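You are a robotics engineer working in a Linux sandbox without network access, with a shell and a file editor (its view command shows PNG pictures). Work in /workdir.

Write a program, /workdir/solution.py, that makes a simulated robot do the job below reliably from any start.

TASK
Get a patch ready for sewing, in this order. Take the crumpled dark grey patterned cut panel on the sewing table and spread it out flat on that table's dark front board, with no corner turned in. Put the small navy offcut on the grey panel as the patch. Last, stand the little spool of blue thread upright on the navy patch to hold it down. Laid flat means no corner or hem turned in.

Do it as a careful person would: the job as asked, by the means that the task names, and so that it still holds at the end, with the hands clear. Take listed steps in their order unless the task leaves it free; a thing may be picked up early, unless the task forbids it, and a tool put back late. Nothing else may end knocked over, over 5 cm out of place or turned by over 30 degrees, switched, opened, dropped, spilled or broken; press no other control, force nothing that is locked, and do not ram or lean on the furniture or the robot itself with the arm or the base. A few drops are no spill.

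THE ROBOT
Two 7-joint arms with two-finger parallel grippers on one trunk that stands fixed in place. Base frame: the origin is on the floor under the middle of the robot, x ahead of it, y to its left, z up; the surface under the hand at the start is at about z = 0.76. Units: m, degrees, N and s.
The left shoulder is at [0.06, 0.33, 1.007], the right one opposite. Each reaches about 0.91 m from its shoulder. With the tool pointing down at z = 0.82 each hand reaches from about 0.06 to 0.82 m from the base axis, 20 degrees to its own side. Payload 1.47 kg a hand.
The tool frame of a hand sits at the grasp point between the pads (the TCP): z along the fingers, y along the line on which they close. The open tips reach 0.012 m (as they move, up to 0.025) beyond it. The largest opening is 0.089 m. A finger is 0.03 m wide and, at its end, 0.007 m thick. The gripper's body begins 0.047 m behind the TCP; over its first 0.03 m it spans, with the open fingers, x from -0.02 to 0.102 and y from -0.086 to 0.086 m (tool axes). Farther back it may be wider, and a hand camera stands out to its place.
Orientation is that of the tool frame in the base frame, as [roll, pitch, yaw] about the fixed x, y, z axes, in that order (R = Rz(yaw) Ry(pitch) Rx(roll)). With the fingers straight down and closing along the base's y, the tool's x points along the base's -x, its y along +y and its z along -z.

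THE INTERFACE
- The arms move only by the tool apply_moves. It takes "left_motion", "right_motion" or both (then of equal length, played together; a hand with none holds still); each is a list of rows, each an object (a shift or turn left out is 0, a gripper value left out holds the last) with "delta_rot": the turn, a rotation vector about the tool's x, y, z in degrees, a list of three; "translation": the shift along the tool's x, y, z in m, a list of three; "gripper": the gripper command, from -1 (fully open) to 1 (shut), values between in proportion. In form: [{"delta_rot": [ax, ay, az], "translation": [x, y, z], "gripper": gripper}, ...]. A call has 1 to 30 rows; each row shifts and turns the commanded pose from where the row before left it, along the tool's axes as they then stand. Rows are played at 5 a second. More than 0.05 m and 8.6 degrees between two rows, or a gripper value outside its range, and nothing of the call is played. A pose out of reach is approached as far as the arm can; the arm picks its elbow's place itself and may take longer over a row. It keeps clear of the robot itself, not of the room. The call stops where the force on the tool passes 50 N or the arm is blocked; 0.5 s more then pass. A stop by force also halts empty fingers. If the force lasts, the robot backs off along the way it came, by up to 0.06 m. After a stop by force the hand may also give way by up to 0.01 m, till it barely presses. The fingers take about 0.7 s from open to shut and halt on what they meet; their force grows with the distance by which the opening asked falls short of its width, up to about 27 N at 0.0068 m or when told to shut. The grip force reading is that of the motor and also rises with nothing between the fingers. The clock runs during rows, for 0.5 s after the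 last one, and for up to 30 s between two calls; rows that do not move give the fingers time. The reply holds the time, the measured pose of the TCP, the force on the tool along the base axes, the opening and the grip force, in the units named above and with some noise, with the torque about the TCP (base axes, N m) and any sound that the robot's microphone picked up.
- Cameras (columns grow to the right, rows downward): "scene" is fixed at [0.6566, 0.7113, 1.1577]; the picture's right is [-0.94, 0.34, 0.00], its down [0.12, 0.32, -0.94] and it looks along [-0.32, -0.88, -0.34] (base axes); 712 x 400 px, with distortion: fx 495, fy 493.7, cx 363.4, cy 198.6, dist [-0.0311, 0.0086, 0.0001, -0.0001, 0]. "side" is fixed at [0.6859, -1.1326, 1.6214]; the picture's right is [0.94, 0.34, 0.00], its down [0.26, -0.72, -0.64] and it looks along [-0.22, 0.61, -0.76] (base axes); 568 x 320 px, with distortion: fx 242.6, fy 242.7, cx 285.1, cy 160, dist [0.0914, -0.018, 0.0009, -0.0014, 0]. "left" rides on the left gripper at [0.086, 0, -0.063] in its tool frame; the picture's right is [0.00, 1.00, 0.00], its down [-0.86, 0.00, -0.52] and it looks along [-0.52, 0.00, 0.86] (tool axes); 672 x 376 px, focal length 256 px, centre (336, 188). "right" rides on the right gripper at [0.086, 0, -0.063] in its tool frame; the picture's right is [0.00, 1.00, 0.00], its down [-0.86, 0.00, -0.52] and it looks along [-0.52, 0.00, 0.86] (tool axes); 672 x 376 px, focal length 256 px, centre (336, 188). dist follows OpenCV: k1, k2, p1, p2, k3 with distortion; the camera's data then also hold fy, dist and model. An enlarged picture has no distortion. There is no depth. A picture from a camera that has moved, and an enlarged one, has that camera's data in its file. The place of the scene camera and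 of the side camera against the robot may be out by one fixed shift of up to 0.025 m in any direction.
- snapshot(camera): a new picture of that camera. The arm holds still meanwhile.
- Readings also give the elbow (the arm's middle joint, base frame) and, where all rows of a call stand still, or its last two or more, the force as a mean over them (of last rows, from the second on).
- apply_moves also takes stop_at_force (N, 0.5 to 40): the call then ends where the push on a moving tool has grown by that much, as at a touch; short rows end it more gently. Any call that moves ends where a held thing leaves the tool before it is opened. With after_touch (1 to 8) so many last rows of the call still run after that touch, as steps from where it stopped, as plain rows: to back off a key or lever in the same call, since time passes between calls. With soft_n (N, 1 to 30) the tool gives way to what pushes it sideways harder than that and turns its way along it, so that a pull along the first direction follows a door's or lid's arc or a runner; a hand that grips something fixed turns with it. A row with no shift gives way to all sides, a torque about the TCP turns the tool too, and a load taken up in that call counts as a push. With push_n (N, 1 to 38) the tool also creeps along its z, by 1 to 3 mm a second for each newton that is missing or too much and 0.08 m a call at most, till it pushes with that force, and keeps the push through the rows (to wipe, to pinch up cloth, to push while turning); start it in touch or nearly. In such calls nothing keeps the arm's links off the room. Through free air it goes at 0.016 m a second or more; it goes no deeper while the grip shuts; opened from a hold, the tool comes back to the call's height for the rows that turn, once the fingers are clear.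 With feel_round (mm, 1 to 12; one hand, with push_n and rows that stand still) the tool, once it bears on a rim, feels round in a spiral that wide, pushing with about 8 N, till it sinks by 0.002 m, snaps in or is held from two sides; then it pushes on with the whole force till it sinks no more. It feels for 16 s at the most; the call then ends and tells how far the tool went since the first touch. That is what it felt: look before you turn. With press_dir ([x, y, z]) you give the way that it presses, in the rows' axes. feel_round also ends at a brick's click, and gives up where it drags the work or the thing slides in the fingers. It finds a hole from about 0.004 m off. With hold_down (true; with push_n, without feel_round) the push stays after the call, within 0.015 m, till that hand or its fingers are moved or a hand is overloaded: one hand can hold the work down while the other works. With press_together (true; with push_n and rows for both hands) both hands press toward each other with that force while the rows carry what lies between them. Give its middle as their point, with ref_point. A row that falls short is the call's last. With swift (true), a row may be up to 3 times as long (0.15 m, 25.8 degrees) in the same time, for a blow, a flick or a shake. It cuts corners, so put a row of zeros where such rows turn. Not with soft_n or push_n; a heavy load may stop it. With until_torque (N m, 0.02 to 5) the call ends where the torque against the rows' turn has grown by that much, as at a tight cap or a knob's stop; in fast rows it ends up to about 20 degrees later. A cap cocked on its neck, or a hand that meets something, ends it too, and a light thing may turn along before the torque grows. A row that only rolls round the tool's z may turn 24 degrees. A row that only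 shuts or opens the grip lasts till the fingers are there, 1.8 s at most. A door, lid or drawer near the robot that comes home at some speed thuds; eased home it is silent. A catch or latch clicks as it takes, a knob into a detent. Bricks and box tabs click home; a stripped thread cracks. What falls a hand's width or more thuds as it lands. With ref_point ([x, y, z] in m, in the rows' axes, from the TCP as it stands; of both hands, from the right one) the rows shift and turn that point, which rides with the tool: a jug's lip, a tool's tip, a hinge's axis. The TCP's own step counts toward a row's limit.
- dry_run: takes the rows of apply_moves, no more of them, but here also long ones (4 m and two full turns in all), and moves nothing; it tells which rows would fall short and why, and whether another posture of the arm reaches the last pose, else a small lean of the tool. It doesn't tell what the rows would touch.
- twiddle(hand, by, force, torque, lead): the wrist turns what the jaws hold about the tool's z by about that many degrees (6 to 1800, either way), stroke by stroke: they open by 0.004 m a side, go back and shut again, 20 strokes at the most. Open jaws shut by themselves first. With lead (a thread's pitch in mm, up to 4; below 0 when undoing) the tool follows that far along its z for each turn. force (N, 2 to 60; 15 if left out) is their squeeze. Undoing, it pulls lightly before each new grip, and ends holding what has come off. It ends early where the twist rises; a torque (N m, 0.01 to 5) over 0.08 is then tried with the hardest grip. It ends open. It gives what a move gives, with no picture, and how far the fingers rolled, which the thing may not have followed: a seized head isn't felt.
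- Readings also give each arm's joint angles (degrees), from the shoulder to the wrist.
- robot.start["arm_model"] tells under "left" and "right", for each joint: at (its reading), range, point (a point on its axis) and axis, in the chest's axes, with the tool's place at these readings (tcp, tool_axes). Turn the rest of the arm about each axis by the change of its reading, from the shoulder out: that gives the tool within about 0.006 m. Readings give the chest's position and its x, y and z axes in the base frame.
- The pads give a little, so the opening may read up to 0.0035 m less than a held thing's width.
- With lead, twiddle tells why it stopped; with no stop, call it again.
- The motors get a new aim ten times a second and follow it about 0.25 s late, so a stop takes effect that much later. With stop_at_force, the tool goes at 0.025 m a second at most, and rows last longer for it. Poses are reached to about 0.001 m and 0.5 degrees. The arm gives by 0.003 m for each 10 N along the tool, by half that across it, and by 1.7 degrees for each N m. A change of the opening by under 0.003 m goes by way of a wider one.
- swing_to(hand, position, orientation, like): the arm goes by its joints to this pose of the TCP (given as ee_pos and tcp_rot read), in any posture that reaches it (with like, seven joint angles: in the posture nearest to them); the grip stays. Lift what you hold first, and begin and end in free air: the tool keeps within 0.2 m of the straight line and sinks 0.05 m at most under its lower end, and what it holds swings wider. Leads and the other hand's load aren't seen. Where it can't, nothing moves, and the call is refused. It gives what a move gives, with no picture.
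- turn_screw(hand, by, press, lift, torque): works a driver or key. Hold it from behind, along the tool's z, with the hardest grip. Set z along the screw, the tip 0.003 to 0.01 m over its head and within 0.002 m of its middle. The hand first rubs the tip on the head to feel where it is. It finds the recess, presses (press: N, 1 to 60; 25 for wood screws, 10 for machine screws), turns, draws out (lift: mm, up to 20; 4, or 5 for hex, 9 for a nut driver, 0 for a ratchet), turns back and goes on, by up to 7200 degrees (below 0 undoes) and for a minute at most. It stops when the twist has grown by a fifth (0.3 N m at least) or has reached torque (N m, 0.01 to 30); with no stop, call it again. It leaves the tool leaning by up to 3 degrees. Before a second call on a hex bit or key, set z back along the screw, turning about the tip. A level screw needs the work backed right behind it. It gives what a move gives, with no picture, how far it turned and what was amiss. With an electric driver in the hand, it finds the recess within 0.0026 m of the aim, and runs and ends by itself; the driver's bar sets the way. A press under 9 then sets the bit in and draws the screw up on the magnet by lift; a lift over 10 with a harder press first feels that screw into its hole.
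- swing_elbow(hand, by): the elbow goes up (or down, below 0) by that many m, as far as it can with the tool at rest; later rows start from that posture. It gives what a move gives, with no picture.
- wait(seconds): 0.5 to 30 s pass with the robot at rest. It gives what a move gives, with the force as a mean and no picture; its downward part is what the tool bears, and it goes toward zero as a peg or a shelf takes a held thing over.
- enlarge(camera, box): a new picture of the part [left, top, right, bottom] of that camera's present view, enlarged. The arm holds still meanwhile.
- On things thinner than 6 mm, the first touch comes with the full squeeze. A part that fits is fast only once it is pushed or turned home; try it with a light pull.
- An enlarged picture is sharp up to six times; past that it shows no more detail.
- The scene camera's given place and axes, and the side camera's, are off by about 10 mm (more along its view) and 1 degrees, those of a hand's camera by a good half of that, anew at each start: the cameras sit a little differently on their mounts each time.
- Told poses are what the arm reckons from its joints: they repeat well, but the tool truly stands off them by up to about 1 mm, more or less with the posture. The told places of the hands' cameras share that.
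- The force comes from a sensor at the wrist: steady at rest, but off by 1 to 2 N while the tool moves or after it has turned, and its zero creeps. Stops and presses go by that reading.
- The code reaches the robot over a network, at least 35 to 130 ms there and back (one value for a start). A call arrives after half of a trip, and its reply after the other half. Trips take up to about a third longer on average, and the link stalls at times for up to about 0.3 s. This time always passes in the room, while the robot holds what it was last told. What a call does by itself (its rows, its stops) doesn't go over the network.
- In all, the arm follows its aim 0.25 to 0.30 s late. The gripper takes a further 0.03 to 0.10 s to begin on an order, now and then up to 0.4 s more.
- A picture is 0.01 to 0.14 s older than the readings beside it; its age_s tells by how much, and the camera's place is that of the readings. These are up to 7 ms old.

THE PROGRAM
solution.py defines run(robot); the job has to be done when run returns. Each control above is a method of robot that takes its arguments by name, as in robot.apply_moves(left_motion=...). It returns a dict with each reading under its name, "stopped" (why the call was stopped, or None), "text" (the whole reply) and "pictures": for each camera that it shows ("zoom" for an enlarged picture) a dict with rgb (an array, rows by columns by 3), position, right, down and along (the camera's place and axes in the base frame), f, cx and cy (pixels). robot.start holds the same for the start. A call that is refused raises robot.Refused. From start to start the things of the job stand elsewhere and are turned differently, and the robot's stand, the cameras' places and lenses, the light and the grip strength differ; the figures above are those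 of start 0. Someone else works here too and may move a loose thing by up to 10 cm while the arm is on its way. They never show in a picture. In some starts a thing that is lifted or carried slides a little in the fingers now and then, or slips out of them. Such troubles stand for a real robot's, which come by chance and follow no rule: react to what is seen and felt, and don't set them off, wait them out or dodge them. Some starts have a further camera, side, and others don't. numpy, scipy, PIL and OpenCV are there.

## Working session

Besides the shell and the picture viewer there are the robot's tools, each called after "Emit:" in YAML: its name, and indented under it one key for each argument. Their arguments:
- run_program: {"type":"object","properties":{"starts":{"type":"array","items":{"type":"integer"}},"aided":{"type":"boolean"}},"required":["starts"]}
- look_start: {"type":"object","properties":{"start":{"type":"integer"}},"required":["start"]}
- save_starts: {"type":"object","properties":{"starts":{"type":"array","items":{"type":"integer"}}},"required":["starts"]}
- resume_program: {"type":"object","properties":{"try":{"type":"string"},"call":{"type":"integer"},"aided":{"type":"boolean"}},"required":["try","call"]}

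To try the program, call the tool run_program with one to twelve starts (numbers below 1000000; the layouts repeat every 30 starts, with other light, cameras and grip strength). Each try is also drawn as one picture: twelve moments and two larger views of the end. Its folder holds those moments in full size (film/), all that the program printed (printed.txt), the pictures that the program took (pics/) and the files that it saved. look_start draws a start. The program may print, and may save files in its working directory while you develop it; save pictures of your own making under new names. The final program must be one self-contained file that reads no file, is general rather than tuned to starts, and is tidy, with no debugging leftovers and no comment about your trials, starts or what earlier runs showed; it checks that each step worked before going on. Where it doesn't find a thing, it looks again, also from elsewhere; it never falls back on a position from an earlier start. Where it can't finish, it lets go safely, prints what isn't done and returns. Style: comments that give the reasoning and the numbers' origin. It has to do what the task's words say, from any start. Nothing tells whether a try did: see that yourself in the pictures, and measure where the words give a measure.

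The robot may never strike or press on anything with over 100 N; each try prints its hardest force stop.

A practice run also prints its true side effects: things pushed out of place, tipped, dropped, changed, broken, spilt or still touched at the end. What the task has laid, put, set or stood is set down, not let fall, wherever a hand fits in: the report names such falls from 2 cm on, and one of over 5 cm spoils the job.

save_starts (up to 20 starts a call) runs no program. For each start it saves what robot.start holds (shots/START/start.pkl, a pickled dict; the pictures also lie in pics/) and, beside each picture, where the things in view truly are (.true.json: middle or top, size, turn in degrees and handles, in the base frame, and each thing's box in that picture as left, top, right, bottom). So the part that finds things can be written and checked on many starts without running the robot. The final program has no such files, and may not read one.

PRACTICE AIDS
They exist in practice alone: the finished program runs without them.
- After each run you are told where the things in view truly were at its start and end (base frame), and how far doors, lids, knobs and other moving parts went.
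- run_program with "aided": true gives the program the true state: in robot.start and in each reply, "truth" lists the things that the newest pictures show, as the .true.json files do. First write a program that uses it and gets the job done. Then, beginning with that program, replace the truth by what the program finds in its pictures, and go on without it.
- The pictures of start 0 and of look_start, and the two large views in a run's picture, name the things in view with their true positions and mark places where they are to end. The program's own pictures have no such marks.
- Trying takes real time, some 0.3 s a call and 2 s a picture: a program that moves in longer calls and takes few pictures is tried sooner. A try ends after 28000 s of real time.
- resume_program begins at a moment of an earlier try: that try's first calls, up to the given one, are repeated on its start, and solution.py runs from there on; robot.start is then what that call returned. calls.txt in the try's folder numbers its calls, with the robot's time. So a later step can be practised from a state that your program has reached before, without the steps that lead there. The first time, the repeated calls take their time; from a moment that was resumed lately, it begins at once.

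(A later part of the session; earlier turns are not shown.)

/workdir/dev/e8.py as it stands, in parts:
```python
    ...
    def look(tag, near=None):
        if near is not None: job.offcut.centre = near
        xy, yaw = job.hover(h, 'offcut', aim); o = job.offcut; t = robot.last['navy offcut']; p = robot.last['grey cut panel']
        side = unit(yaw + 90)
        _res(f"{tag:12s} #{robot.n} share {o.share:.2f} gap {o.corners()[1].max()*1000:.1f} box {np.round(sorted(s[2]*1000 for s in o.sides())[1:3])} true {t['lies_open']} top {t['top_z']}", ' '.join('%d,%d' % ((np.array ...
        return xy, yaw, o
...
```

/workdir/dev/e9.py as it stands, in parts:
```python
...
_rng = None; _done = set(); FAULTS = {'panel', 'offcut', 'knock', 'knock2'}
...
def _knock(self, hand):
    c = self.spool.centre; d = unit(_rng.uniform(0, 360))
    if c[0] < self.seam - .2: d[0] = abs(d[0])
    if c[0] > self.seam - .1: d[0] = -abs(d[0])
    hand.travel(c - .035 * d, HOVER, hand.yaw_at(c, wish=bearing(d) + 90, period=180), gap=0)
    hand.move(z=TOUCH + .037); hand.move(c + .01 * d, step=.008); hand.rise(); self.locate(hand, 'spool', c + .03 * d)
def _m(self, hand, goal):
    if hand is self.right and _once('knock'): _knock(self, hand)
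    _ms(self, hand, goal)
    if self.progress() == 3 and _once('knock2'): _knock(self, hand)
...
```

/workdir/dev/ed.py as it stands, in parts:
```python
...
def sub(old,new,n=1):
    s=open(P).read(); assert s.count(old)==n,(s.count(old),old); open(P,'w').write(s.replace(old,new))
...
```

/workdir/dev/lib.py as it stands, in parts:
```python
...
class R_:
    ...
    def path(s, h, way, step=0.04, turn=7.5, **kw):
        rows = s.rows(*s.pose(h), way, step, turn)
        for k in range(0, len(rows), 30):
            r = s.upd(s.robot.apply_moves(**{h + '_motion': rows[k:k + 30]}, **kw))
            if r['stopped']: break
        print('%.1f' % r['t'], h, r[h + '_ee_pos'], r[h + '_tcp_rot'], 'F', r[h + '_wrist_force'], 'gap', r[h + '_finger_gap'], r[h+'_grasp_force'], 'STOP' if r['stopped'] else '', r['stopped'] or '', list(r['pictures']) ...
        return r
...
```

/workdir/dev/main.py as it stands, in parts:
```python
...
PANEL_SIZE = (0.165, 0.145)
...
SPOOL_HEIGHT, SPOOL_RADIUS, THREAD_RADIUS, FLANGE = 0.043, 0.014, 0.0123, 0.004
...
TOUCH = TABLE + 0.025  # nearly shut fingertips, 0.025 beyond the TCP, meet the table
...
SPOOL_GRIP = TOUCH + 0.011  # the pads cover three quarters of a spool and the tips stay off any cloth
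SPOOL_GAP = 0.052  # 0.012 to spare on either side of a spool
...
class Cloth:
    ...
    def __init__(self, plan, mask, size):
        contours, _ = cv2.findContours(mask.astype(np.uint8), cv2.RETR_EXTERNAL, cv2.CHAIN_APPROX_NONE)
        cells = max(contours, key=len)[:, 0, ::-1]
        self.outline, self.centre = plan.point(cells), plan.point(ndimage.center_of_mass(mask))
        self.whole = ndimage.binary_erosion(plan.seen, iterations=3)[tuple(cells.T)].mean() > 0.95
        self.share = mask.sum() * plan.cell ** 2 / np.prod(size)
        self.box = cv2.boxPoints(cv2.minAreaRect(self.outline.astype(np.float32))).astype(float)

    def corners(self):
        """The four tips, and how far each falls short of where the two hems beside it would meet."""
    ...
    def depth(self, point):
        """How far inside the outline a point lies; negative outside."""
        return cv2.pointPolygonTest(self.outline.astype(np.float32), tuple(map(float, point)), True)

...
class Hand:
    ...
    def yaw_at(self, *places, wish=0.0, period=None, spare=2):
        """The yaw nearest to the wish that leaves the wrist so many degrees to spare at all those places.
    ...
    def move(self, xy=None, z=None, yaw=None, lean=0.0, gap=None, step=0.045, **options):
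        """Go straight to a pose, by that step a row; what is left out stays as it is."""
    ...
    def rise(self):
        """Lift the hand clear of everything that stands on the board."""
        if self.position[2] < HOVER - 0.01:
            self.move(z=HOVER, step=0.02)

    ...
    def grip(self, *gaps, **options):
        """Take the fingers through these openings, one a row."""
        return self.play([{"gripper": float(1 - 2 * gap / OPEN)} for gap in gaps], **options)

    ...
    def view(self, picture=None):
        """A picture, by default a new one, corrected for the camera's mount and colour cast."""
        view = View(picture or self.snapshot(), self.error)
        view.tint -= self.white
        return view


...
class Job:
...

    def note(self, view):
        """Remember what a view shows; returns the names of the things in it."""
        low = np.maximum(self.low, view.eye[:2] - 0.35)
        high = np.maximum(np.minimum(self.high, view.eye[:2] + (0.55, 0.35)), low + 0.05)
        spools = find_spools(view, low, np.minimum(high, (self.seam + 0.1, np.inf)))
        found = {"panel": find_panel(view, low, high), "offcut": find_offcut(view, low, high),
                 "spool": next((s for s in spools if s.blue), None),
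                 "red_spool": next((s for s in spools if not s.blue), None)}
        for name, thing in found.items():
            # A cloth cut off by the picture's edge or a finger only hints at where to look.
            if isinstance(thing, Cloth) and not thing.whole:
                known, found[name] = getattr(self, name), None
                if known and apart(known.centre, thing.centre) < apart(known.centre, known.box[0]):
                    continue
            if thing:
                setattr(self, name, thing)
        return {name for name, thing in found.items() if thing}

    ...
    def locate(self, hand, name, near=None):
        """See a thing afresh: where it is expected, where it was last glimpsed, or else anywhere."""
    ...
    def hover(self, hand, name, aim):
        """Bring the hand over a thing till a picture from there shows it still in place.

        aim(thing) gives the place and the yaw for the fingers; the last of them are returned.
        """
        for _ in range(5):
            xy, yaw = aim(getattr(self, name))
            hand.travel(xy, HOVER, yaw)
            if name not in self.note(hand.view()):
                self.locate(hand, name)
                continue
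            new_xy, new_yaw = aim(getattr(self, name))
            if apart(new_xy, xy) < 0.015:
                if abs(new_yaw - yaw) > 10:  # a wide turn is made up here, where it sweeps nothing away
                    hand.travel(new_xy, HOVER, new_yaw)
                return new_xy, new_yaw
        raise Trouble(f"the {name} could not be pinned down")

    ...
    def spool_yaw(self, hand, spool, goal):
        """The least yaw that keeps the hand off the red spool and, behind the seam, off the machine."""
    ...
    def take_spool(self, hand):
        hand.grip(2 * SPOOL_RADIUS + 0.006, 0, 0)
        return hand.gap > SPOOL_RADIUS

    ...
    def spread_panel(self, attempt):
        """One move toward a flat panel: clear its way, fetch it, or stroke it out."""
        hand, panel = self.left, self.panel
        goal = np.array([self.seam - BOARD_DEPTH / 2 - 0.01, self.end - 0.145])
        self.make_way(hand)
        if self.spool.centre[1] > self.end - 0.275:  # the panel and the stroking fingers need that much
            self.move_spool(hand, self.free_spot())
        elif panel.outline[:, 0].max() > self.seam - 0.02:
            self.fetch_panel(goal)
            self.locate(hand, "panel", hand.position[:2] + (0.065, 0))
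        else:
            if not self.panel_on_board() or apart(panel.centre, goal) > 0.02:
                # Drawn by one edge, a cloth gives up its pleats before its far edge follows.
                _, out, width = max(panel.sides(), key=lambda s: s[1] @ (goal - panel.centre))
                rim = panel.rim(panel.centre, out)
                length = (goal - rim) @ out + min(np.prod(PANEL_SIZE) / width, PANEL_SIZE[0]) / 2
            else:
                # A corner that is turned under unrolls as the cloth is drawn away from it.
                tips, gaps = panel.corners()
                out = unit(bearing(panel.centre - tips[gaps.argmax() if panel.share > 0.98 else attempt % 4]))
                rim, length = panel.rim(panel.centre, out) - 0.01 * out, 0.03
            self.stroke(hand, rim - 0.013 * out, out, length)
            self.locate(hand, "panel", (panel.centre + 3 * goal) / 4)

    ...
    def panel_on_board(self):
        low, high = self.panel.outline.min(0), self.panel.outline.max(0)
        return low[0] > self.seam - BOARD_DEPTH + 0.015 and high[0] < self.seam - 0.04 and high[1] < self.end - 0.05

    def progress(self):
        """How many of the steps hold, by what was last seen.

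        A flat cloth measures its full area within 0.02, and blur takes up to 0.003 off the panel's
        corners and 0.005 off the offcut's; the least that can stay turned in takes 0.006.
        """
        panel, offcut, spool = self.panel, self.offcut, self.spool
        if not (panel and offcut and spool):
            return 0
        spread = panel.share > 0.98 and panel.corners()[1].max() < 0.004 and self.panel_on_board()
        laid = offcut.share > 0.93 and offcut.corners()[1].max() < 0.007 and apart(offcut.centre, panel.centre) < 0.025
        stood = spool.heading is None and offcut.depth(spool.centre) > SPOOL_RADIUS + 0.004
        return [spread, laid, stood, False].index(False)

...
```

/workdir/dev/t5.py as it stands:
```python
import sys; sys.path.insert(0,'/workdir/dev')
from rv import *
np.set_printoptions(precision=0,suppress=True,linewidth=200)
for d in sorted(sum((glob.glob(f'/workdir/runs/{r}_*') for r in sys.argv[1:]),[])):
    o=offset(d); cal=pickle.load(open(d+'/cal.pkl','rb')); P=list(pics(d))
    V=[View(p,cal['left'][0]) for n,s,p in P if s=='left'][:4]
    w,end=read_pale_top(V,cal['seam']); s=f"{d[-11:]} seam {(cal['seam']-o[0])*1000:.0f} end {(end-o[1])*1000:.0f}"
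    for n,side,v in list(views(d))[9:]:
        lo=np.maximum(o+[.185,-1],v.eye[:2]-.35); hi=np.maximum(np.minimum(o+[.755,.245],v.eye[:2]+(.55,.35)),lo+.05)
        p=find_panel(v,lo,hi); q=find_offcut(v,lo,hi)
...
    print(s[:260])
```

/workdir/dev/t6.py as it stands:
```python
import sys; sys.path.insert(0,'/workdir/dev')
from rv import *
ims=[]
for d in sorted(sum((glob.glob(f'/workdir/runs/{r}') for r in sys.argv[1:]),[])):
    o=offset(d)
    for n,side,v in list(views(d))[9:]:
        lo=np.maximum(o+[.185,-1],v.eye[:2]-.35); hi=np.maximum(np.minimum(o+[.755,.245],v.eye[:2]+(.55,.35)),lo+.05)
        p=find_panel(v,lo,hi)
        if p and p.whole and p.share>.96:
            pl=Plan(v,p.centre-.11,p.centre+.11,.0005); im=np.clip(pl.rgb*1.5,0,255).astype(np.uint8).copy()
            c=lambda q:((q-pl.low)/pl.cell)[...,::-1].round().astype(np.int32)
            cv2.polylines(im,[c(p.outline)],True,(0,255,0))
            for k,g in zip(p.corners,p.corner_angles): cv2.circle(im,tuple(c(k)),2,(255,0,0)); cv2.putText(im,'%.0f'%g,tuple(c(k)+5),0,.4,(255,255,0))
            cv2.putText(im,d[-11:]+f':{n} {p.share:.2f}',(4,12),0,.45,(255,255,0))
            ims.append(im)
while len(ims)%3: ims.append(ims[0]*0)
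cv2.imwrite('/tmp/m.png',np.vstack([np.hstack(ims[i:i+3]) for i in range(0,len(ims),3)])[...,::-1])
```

```bash
cd /workdir && cat dev/e9.py dev/log.py dev/see.py dev/rv.py dev/lg.sh dev/ed.py; ls runs | tail -8
```

```text
# ---- fault injection
_rng = None; _done = set(); FAULTS = {'panel', 'offcut', 'knock', 'knock2'}
def _once(k):
    if k in _done or k not in FAULTS: return False
    _done.add(k); _say('   SEE FAULT', k.upper()); return True
_move = Hand.move
def _mv(self, xy=None, z=None, *a, **k):
    if xy is not None and 0.001 < self.gap < 0.006 and apart(xy, self.position[:2]) > .08 and _once('panel' if self.side == 'left' else 'offcut'):
        f = _rng.uniform(.15, .95); p = self.position[:2]
        _move(self, p + (np.array(xy) - p) * (f - .12), z, *a, **k); _move(self, p + (np.array(xy) - p) * f, z, gap=.012); _move(self, z=HOVER); self.grip(0, 0)
        return 'lost'
    return _move(self, xy, z, *a, **k)
Hand.move = _mv
_ms = Job.move_spool
def _knock(self, hand):
    c = self.spool.centre; d = unit(_rng.uniform(0, 360))
    if c[0] < self.seam - .2: d[0] = abs(d[0])
    if c[0] > self.seam - .1: d[0] = -abs(d[0])
    hand.travel(c - .035 * d, HOVER, hand.yaw_at(c, wish=bearing(d) + 90, period=180), gap=0)
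    hand.move(z=TOUCH + .037); hand.move(c + .01 * d, step=.008); hand.rise(); self.locate(hand, 'spool', c + .03 * d)
def _m(self, hand, goal):
    if hand is self.right and _once('knock'): _knock(self, hand)
    _ms(self, hand, goal)
    if self.progress() == 3 and _once('knock2'): _knock(self, hand)
Job.move_spool = _m
_sv = Job.survey
def _s(self):
    global _rng
    _rng = np.random.default_rng(int(self.left.robot.start['pictures']['right']['rgb'].sum())); _sv(self)
Job.survey = _s


# ---- development logging (not part of the final program)
import pickle as _pk, traceback as _tb
_run = run
def _say(*a):
    with open('log.txt', 'a') as f: print(*a, file=f)
def _desc(t):
    if isinstance(t, Cloth): return f'{t.centre.round(3)} share {t.share:.3f} gaps {(t.corners()[1]*1000).round(1)}'
    return f'{t.centre.round(4)} {t.heading} fit {t.fit:.2f}'
_note = Job.note
def _n(self, view):
    r = _note(self, view); _say('   SEE', '; '.join(f'{k} {_desc(getattr(self, k))}' for k in sorted(r)))
    _pk.dump({'seam': self.seam, 'end': self.end, 'left': (self.left.error, self.left.white), 'right': (self.right.error, self.right.white)}, open('cal.pkl', 'wb'))
    return r
Job.note = _n
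class _R:
    def __init__(s, robot): s._r = robot; s.start = robot.start; s.Refused = robot.Refused; s.n = 0; s.seen = {}; s.last = {}
    def __getattr__(s, name):
        def call(**kw):
            r = getattr(s._r, name)(**kw); s.n += 1
            h = 'left' if 'left_motion' in kw else 'right' if 'right_motion' in kw else kw.get('camera', kw.get('hand'))
            o = {k: v for k, v in kw.items() if 'motion' not in k}
            if name == 'dry_run': _say(s.n, 'dry', r['text'][:300])
            elif name in ('snapshot', 'enlarge'): _say(s.n, name, h)
            else:
                extra = [l for l in r['text'].split('\n') if not l.startswith(('t:', 'left_', 'right_', 'chest', 'left joints', 'right joints'))]
                _say(s.n, r['t'], h[0], r[h + '_ee_pos'], r[h + '_tcp_rot'], 'F', r[h + '_wrist_force'][2], 'gap', r[h + '_finger_gap'], r[h + '_grasp_force'], 'J', ' '.join('%d' % a for a in r[h + '_joint angles']), o or '', ' '.join(extra).replace('the force on the tool changed by as much as was asked; the commanded pose now lies on the row\'s line, as far along as the tool got', 'touch')[:260])
            for t in r.get('truth') or []:
                s.last[t['name']] = t
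                if t['name'] in ('grey cut panel', 'navy offcut', 'thread spool'):
                    d = str([t['name']] + [t[k] for k in ('centre', 'own_corners', 'lies_open', 'top_z', 'tilt') if k in t])
                    if d not in s.seen: s.seen[d] = 1; _say('      TRUE', d)
            return r
        return call
def run(robot):
    try: _run(_R(robot))
    except Exception: _say(_tb.format_exc()); raise
"""see.py run_start [from]: each look beside the truth then"""
import sys,re,ast
for r in sys.argv[1].split(','):
    print('==',r); T={}; n=0; lo=int(sys.argv[2]) if len(sys.argv)>2 else 19
    for l in open(f'/workdir/runs/{r}/log.txt'):
        m=re.match(r'(\d+) ',l)
        if m: n=int(m[1]); h=l.split()[2][0]
        if m and n>=lo and re.search('stopped|short|heard|sound',l) and not l.rstrip().endswith(': touch'): print('  !!',re.sub(r' J [-0-9 ]+',' ',l.rstrip())[:260])
        if 'TRUE' in l: t=ast.literal_eval(l.split('TRUE')[1].strip()); T[t[0][0]]=t
        if 'SEE' in l and n>=lo:
            s=re.sub(r'red_spool [^;]*;? ?','',l.strip()[4:]); s=re.sub(r'0\.(\d)',r'.\1',s); s=re.sub(r' +',' ',s).replace('share ','').replace('gaps ','').replace('None fit ','')
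            print(n,h,s,'|',*(f'{k}={T[k][3]},{T[k][4]}' for k,w in (('g','panel'),('n','offcut')) if k in T and w in s))
"""views of a logged run: views(dir) -> [(name, View, side, truth)]"""
import sys,glob,pickle,json,re,os; sys.path.insert(0,'/workdir/dev')
from main import *
from t1 import withfingers
def pics(d):
    gaps={'l':.089,'r':.089}; G=[]
    for l in open(d+'/log.txt'):
        m=re.match(r'\d+ [\d.]+ ([lr]) .* gap ([\d.]+)',l)
        if m: gaps[m[1]]=float(m[2])
        m=re.match(r'(\d+) snapshot (\w)',l)
        if m: G.append((int(m[1]),gaps.get(m[2])))
    F=[f for f in sorted(glob.glob(d+'/pics/*.png')) if '/000_' not in f]
    for f,(n,g) in zip(F,G):
        side=f.split('_')[-1][:-4]
        if side not in('left','right'): continue
        j=json.load(open(f[:-3]+'json')); j['rgb']=cv2.imread(f)[...,::-1].copy()
        yield n,side,withfingers(j,g)
def views(d):
    cal=pickle.load(open(d+'/cal.pkl','rb'))
    for n,side,p in pics(d):
        v=View(p,cal[side][0]); v.tint-=cal[side][1]; yield n,side,v
def offset(d):
    m=re.search(r'grey cut panel middle \[([-\d.]+), ([-\d.]+)',open(d+'/printed.txt').read()) if 0 else None
    from tab import things
    s=int(d.split('start')[1])%30
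    return np.array([t['centre'] for t in things(s) if t['name']=='grey cut panel'][0][:2])-[.582,.131]
def overlay(v,low,high,tag=''):
    im=v.rgb.astype(np.uint8).copy(); im[v.clear==0]//=2
    lo=np.maximum(low,v.eye[:2]-.35); hi=np.maximum(np.minimum(high,v.eye[:2]+(.55,.35)),lo+.05)
    for f,c in((find_panel,(0,255,0)),(find_offcut,(255,255,0))):
        P=f(v,lo,hi)
        if P: cv2.polylines(im,[v.pixel(np.insert(P.outline,2,TABLE,axis=1)).round().astype(np.int32)],True,c if P.whole else (255,0,255))
    for s in find_spools(v,lo,hi): cv2.circle(im,tuple(v.pixel(np.append(s.centre,.803 if s.heading is None else .774)).astype(int)),5,(0,255,255) if s.blue else (255,0,0),1)
    cv2.putText(im,tag,(4,16),0,.6,(255,255,0)); return im
def sheet(ims,cols=3,scale=.7):
    ims=[cv2.resize(i,(int(672*scale),int(376*scale)),interpolation=cv2.INTER_AREA) for i in ims]
    while len(ims)%cols: ims.append(ims[0]*0)
    cv2.imwrite('/tmp/m.png',np.vstack([np.hstack(ims[i:i+cols]) for i in range(0,len(ims),cols)])[...,::-1])
if __name__=='__main__':
    ims=[]
    for a in sys.argv[1:]:
        r,s,ns=a.split(':'); d=f'/workdir/runs/{r}_start{s}'; o=offset(d); ns=[int(n) for n in ns.split(',')]
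        ims+=[overlay(v,o+[.185,-1],o+[.755,.245],f'{s}:{n}') for n,side,v in views(d) if n in ns]
    sheet(ims)
#!/bin/bash
# lg.sh run_start from to : compact log
awk -v a=$2 -v b=$3 '/^[0-9]+ /{n=$1} n>=a && n<=b' /workdir/runs/$1/log.txt | sed -E 's/ J [-0-9 ]+/ /; s/\[(-?180\.0|-?179\.[0-9]), -?[0-9.]+, /[/; s/grey cut panel/P/; s/navy offcut/N/; s/thread spool/S/; s/0\.([0-9])/.\1/g; s/, /,/g' | cut -c1-${4:-230}
import re
P='/workdir/dev/main.py'
def sub(old,new,n=1):
    s=open(P).read(); assert s.count(old)==n,(s.count(old),old); open(P,'w').write(s.replace(old,new))
def between(a,b,new):
    s=open(P).read(); i=s.index(a); j=s.index(b,i+1); open(P,'w').write(s[:i]+new+s[j:])
015_start26
015_start29
015_start3
016_start0
016_start22
016_start23
016_start28
016_start9
```

```bash
cd /workdir && python3 dev/see.py 016_start0,016_start9,016_start23 | cut -c1-260
```

```text
== 016_start0
21 l panel [.58 .136] .516 [1.2 6.6 5.1 .4] | g=0.59,0.787
27 l FAULT PANEL |
34 l panel [.527 .148] .583 [1.8 1.1 2.4 6.4]; spool [ .3321 -.1014] .84 | g=0.61,0.805
36 l  |
38 l panel [.527 .148] .581 [1.1 3.4 2.9 2.5]; spool [ .3326 -.1015] .84 | g=0.61,0.805
40 l  |
42 l panel [.527 .148] .581 [.7 1.9 2.7 3.7]; spool [ .332 -.1013] .81 | g=0.61,0.805
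44 l  |
46 l panel [.527 .148] .582 [1.5 2.3 2.4 1.8]; spool [ .3321 -.1012] .83 | g=0.61,0.805
48 l  |
50 l panel [.527 .148] .578 [1. 2. 2.1 4. ]; spool [ .3324 -.1015] .84 | g=0.61,0.805
52 l  |
54 l panel [.527 .148] .578 [1.6 3.1 3.4 1.9]; spool [ .3326 -.1013] .84 | g=0.61,0.805
== 016_start9
21 l panel [.627 .086] .486 [2.3 6.9 3.7 1. ] | g=0.59,0.787
27 l FAULT PANEL |
34 l panel [.555 .097] .548 [4.8 3.4 6.1 .8] | g=0.56,0.813
36 l panel [.553 .097] .533 [11.4 2.8 1.5 1.8] | g=0.56,0.813
38 l  |
40 l panel [.555 .097] .543 [.6 3.7 3.4 6. ] | g=0.56,0.813
42 l panel [.553 .097] .531 [12.8 3.8 1.4 2.3] | g=0.56,0.813
44 l  |
46 l panel [.555 .097] .543 [3.4 2.6 4.7 .9] | g=0.56,0.813
48 l panel [.554 .097] .532 [6.5 1.7 3.1 0. ] | g=0.56,0.813
== 016_start23
21 l panel [.579 .136] .511 [1.2 7.5 4.2 1. ] | g=0.59,0.787
27 l FAULT PANEL |
34 l panel [.575 .147] .481 [14.7 3. .7 .6]; spool [ .4068 -.131 ] .84 | g=0.59,0.815
36 l  |
38 l panel [.575 .147] .487 [13.7 3.2 .4 0. ]; spool [ .407 -.1322] .83 | g=0.59,0.815
40 l  |
42 l panel [.576 .147] .490 [15.2 4.5 1. 0. ]; spool [ .4073 -.1322] .83 | g=0.59,0.815
44 l  |
46 l panel [.576 .147] .484 [14.9 4.7 0. .5]; spool [ .407 -.1319] .83 | g=0.59,0.815
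48 l  |
50 l panel [.576 .147] .487 [14.5 2.9 .7 0. ]; spool [ .4072 -.1314] .85 | g=0.59,0.815
52 l  |
54 l panel [.575 .147] .483 [13.9 3.7 .4 0. ]; spool [ .4069 -.1309] .85 | g=0.59,0.815
```

```bash
cd /workdir && python3 dev/rv.py 016:0:21,34,36 016:9:34,36,38 016:23:21,34,36; python3 dev/see.py 016_start28,016_start22 | cut -c1-240 | head -90
```

```text
== 016_start28
21 l panel [.578 .183] .470 [1.6 5.5 2.7 .3] | g=0.59,0.787
27 l FAULT PANEL |
34 l panel [.466 .202] .602 [1. 1. 2.2 3.6] | g=0.62,0.798
36 l panel [.465 .199] .571 [ .7 1.1 1. 1.6] | g=0.62,0.798
49 l panel [.34 .204] .642 [7.5 .9 1.5 5.1] | g=0.63,0.796
57 l panel [.357 .125] 1.013 [1.6 .5 1.8 1.6] | g=1.0,0.766
60 r offcut [ .379 -.241] .994 [2.7 1.1 .2 .5]; spool [ .2951 -.1649] .90 | n=1.0,0.767
66 r FAULT OFFCUT |
73 r offcut [.363 .051] .868 [1.2 1.4 1. 5.5]; panel [.356 .12 ] 1.105 [ .9 12.5 .4 1.5]; spool [ .2975 -.1715] .86 | g=1.0,0.766 n=0.89,0.776
75 r offcut [.364 .05 ] .864 [1.3 .9 1.2 4.6]; panel [.357 .119] 1.104 [ 1.3 12.7 1. 1.2]; spool [ .2978 -.1743] .87 | g=1.0,0.766 n=0.89,0.776
84 l offcut [.371 .062] .954 [1.1 1.6 1.1 1.4]; panel [.373 .139] 1.129 [ 2. 7.9 0. 12.7]; spool [ .2983 -.17 ] .72 | g=1.0,0.765 n=1.0,0.764
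92 l offcut [.364 .062] .943 [1.6 1.1 2.2 1. ]; panel [.362 .139] 1.130 [ 1.8 19.1 3.5 2.4] | g=1.0,0.765 n=1.0,0.765
100 l offcut [.364 .061] .939 [1.3 1. 1.5 1. ]; panel [.362 .139] 1.134 [ 1.7 18.5 2. 2.2] | g=1.0,0.765 n=1.0,0.765
108 l offcut [.365 .061] .946 [1.6 1. 1.7 1. ]; panel [.361 .138] 1.133 [ 1.9 16.4 .3 3.6] | g=1.0,0.765 n=1.0,0.765
116 l offcut [.364 .061] .943 [1.1 1.8 1.7 1.5]; panel [.361 .139] 1.133 [ 1.5 21.6 4. 2.5] | g=1.0,0.765 n=1.0,0.765
118 l offcut [.364 .062] .945 [1.2 1.7 1.6 1.7]; panel [.36 .139] 1.133 [ 1.1 23.6 6.3 2. ] | g=1.0,0.765 n=1.0,0.765
120 l offcut [.364 .061] .944 [1.2 1.7 1.7 1.7]; panel [.361 .139] 1.135 [ 1.6 2.7 5.9 2.6] | g=1.0,0.765 n=1.0,0.765
122 l offcut [.364 .062] .945 [1.1 1.7 1.8 2.5]; panel [.361 .139] 1.130 [ 2.4 2.5 5.8 2.9] | g=1.0,0.765 n=1.0,0.765
124 l offcut [.364 .061] .946 [1.2 1. 1.8 1.7]; panel [.361 .139] 1.127 [ 2.3 21. 5.7 1.5] | g=1.0,0.765 n=1.0,0.765
126 l offcut [.364 .062] .936 [1.1 1. 1.7 1. ]; panel [.36 .139] 1.129 [ 1.6 2.1 6.6 3.7] | g=1.0,0.765 n=1.0,0.765
128 l offcut [.364 .061] .944 [1.1 1.9 1.7 1.7]; panel [.361 .139] 1.135 [ 2.3 21.3 4.3 2.8] | g=1.0,0.765 n=1.0,0.765
130 l offcut [.364 .062] .939 [1.6 1.1 1. 1.6]; panel [.361 .139] 1.134 [ 1.8 21.8 3.3 2.7] | g=1.0,0.765 n=1.0,0.765
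132 l offcut [.364 .061] .946 [1.2 1.8 1.5 1. ]; panel [.36 .139] 1.134 [ 1.9 19.4 1.9 2.6] | g=1.0,0.765 n=1.0,0.765
134 l offcut [.364 .061] .945 [1.7 1.6 1.5 1.5]; panel [.36 .139] 1.129 [ 1.5 22.8 8. 4.3] | g=1.0,0.765 n=1.0,0.765
136 l offcut [.364 .061] .940 [1.1 1. 1.6 1.4]; panel [.36 .139] 1.131 [ 1.9 22.1 5.8 2.9] | g=1.0,0.765 n=1.0,0.765
138 l offcut [.364 .061] .946 [1.3 1.7 1.8 1.5]; panel [.361 .139] 1.130 [ 1.7 22.9 4.1 2.4] | g=1.0,0.765 n=1.0,0.765
140 l offcut [.364 .061] .943 [1.4 1.1 1. 1.8]; panel [.361 .139] 1.129 [ 1.8 2.4 3.4 3. ] | g=1.0,0.765 n=1.0,0.765
142 l offcut [.364 .062] .945 [1.2 1. 1.9 1.6]; panel [.361 .139] 1.131 [ 2.1 22.5 6.6 2.6] | g=1.0,0.765 n=1.0,0.765
144 l offcut [.364 .061] .927 [1.2 1. 1.3 1.1]; panel [.36 .139] 1.132 [ 1.5 2.6 6.2 2.5] | g=1.0,0.765 n=1.0,0.765
146 l offcut [.364 .061] .934 [1.6 0. 1.6 1. ]; panel [.36 .139] 1.131 [ 1.8 22. 4.6 2.5] | g=1.0,0.765 n=1.0,0.765
148 l offcut [.364 .061] .943 [1.1 1.3 1.6 1. ]; panel [.361 .139] 1.129 [ 1.5 22.6 7.2 2.9] | g=1.0,0.765 n=1.0,0.765
150 l offcut [.364 .062] .947 [1.2 1. 1.9 1.1]; panel [.361 .139] 1.129 [ 1.9 18.9 2.4 2. ] | g=1.0,0.765 n=1.0,0.765
152 l offcut [.364 .061] .944 [1.1 1.8 1.6 1.3]; panel [.36 .139] 1.132 [ 1.3 23.5 6.5 2.9] | g=1.0,0.765 n=1.0,0.765
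154 l offcut [.364 .061] .938 [1.6 1.4 1.8 1. ]; panel [.361 .139] 1.129 [ 1.6 19.8 4.8 3.5] | g=1.0,0.765 n=1.0,0.765
156 l offcut [.364 .061] .945 [1.1 1.7 1.6 1.7]; panel [.36 .139] 1.129 [ 1.5 22.5 5.1 2.5] | g=1.0,0.765 n=1.0,0.765
158 l offcut [.364 .061] .945 [1. 1.6 1.1 2.3]; panel [.36 .139] 1.128 [ 1.6 2.6 7.2 1.7] | g=1.0,0.765 n=1.0,0.765
== 016_start22
21 l panel [.63 .184] .514 [.4 4. 6.6 .9] | g=0.59,0.787
27 l FAULT PANEL |
34 l panel [.601 .197] .532 [4.1 1.4 3.4 1.3] | g=0.59,0.805
36 l panel [.6 .195] .544 [1.5 1.9 3.2 2.9];  | g=0.59,0.805
49 l panel [.382 .188] .699 [1.1 1.7 2.3 5.2] | g=0.68,0.781
57 l panel [.371 .124] 1.027 [1. 2.1 1.3 1.1] | g=1.0,0.766
60 r offcut [ .43 -.245] .947 [2.2 1.1 1.1 1. ]; spool [ .3685 -.2269] .88 | n=1.0,0.767
67 r FAULT OFFCUT |
74 r offcut [ .426 -.203] .774 [1.6 5.8 1.4 1.2]; spool [ .3684 -.2267] .88 | n=0.83,0.775
76 r offcut [ .427 -.204] .803 [1.1 6.8 .6 1.8]; spool [ .3681 -.2268] .87 | n=0.83,0.775
91 r offcut [.369 .126] .960 [1. 1.7 2.8 2.1]; panel [.372 .125] 1.008 [1.3 2.3 1.1 1.5] | g=1.0,0.765 n=0.99,0.772
91 r FAULT KNOCK |
97 r spool [ .3961 -.2383] .90 |
99 r spool [ .3975 -.2384] .87 |
117 r offcut [.368 .127] .965 [1.1 1.7 2.4 2. ]; panel [.371 .127] .992 [.8 2.6 .7 2.1]; spool [.3749 .0449] .91 | g=1.0,0.765 n=0.99,0.772
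119 r offcut [.37 .127] 1.009 [1. 1.2 .9 1.4]; spool [.3747 .0464] .86 | n=0.99,0.772
141 r offcut [.369 .127] .984 [1.1 1.7 3.3 1.5]; panel [.371 .125] 1.007 [.9 1.8 .8 1.7]; spool [.3687 .1278] .91 | g=1.0,0.765 n=1.0,0.768
141 r FAULT KNOCK2 |
147 r offcut [.354 .124] .988 [.7 1.5 3.6 2.1]; panel [.356 .122] 1.013 [.8 2.1 1.4 1.7]; spool [.3397 .1227] .87 | g=1.0,0.765 n=1.0,0.768
149 r offcut [.354 .124] .994 [1.5 1.5 3.3 1.6]; panel [.356 .122] 1.009 [1.1 2.9 1.3 1.8]; spool [.3396 .1227] .95 | g=1.0,0.765 n=1.0,0.768
152 l offcut [.338 .134] .434 [4.1 .5 6.4 1.6]; spool [.3428 .1231] .85 | n=1.0,0.768
178 l offcut [.354 .126] 1.015 [1. 1.2 2.7 1.1]; spool [ .4002 -.061 ] .93 | n=1.0,0.768
186 l offcut [.387 .118] .997 [1. 2. 3.4 2.1]; panel [.39 .116] 1.033 [.9 1.9 1.7 1.6]; spool [ .3997 -.0637] .91 | g=1.0,0.765 n=1.0,0.768
189 r offcut [.387 .117] 1.008 [1. 1.1 4.6 2.8]; spool [ .4 -.0624] .83 | n=1.0,0.768
204 r offcut [.389 .111] 1.016 [1.6 2.3 2.4 1.6]; panel [.388 .111] 1.010 [.6 1.4 1.5 2.1]; spool [ .3995 -.0626] .87 | g=1.0,0.765 n=1.0,0.766
206 r offcut [.389 .111] 1.047 [1.7 .5 3. 1.4]; spool [ .4 -.0619] .89 | n=1.0,0.766
232 r offcut [.388 .111] 1.026 [1. 1.6 1.8 2.5]; panel [.388 .111] 1.014 [.9 3.2 .9 2. ]; spool [.3887 .1087] .91 | g=1.0,0.764 n=1.0,0.764
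234 r offcut [.389 .111] 1.030 [1. 1.6 1.5 2.1]; panel [.388 .111] 1.014 [.6 1.7 .7 1.6]; spool [.3894 .1085] .92 | g=1.0,0.764 n=1.0,0.764
```

View /tmp/m.png

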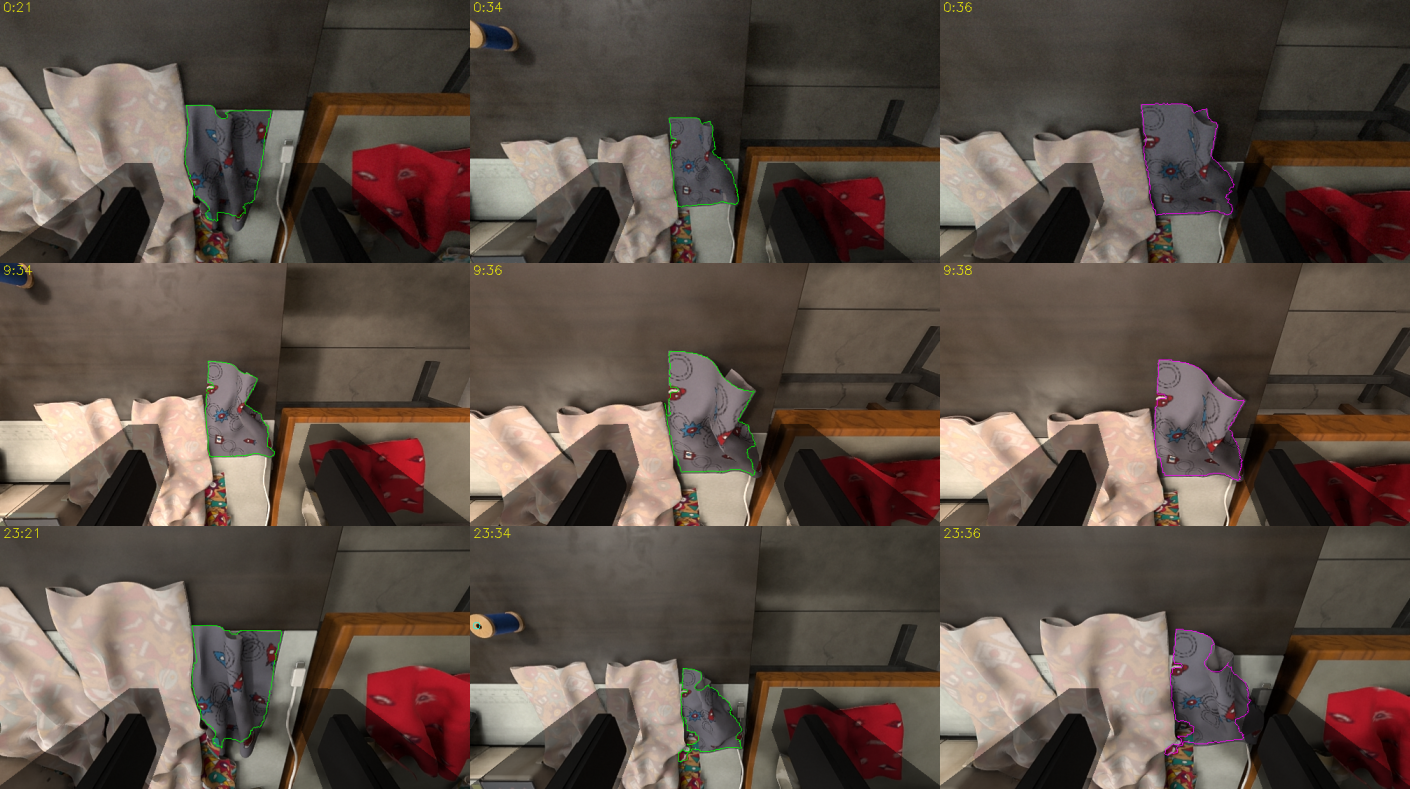

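```bash
cd /workdir && cp dev/main.py dev/main_016.py && cat > /tmp/p.py <<'EOF'
import sys; sys.path.insert(0,'/workdir/dev')
from ed import *
sub('''        self.whole = ndimage.binary_erosion(plan.seen, iterations=3)[tuple(cells.T)].mean() > 0.95
''','''        self.in_view = ndimage.binary_erosion(plan.seen, iterations=3)[tuple(cells.T)].mean()  # of the outline
''')
sub('''    def note(self, view):
        """Remember what a view shows; returns the names of the things in it."""
''','''    def note(self, view, to_grip=None):
        """Remember what a view shows; returns the names of the things in it."""
''')
sub('''            # A cloth cut off by the picture's edge or a finger only hints at where to look.
            if isinstance(thing, Cloth) and not thing.whole:
''','''            # A cloth cut off by the picture's edge or a finger only hints at where to look,
            # though for a grip it does not matter if one corner is hidden.
            if isinstance(thing, Cloth) and thing.in_view < (0.7 if name == to_grip else 0.95):
''')
sub('''            if name not in self.note(hand.view()):
                self.locate(hand, name)''','''            if name not in self.note(hand.view(), to_grip=name):
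                self.locate(hand, name)''')
sub('''                length = (goal - rim) @ out + min(np.prod(PANEL_SIZE) / width, PANEL_SIZE[0]) / 2
''','''                length = max((goal - rim) @ out + min(np.prod(PANEL_SIZE) / width, PANEL_SIZE[0]) / 2, 0.015)
''')
sub('''        laid = offcut.share > 0.93 and''','''        if panel.depth(offcut.centre) > 0 and min(map(panel.depth, offcut.outline)) < 0.003:
            return 1  # the offcut has come down on the panel's hem, which cannot be judged till it is moved
        laid = offcut.share > 0.93 and''')
s=open(P).read()
a='''        spread = panel.share > 0.98 and panel.corners()[1].max() < 0.004 and self.panel_on_board()
'''
s=s.replace(a,'').replace('''        laid = offcut.share > 0.93 and''',a+'''        laid = offcut.share > 0.93 and''')
open(P,'w').write(s)
EOF
python3 /tmp/p.py; sed -i 's/if P.whole else/if P.in_view>.95 else/' dev/rv.py; grep -n "whole" dev/main.py dev/t5.py dev/t6.py
python3 - <<'EOF'
s=open('/workdir/dev/e9.py').read()
i=s.index('def _knock'); j=s.index('def _m(')
s=s[:i]+'''def _knock(self, hand):
    c = self.spool.centre
    xy, yaw = self.hover(hand, "spool", lambda s: (s.centre, self.spool_yaw(hand, s, s.centre)))
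    hand.move(xy, SPOOL_GRIP + SPOOL_HEIGHT, yaw, gap=SPOOL_GAP, step=0.01)
    hand.move(xy, SPOOL_GRIP + .01, step=0.005, stop_at_force=5); self.take_spool(hand)
    hand.move(z=SPOOL_GRIP + .025); yaw = hand.yaw_at(xy, wish=-_rng.uniform(0, 70))
    hand.move(yaw=yaw, lean=48); hand.move(z=TOUCH + .016, step=.005, stop_at_force=3); hand.grip(.04, .06, .06); hand.rise(); self.locate(hand, 'spool', c)
'''+s[j:]
open('/workdir/dev/e9.py','w').write(s)
EOF
cat dev/main.py dev/e9.py dev/log.py > solution.py; python3 -c "import ast;ast.parse(open('solution.py').read())"
```

```text
dev/t5.py:11:        if p and p.whole and p.share>.7: s+=f' P{p.share:.3f}/{p.corners()[1].max()*1000:.1f}'
dev/t5.py:12:        if q and q.whole and v.eye[2]<1.05: s+=f' N{q.share:.2f}/{q.corners()[1].max()*1000:.1f}'
dev/t6.py:9:        if p and p.whole and p.share>.96:
```

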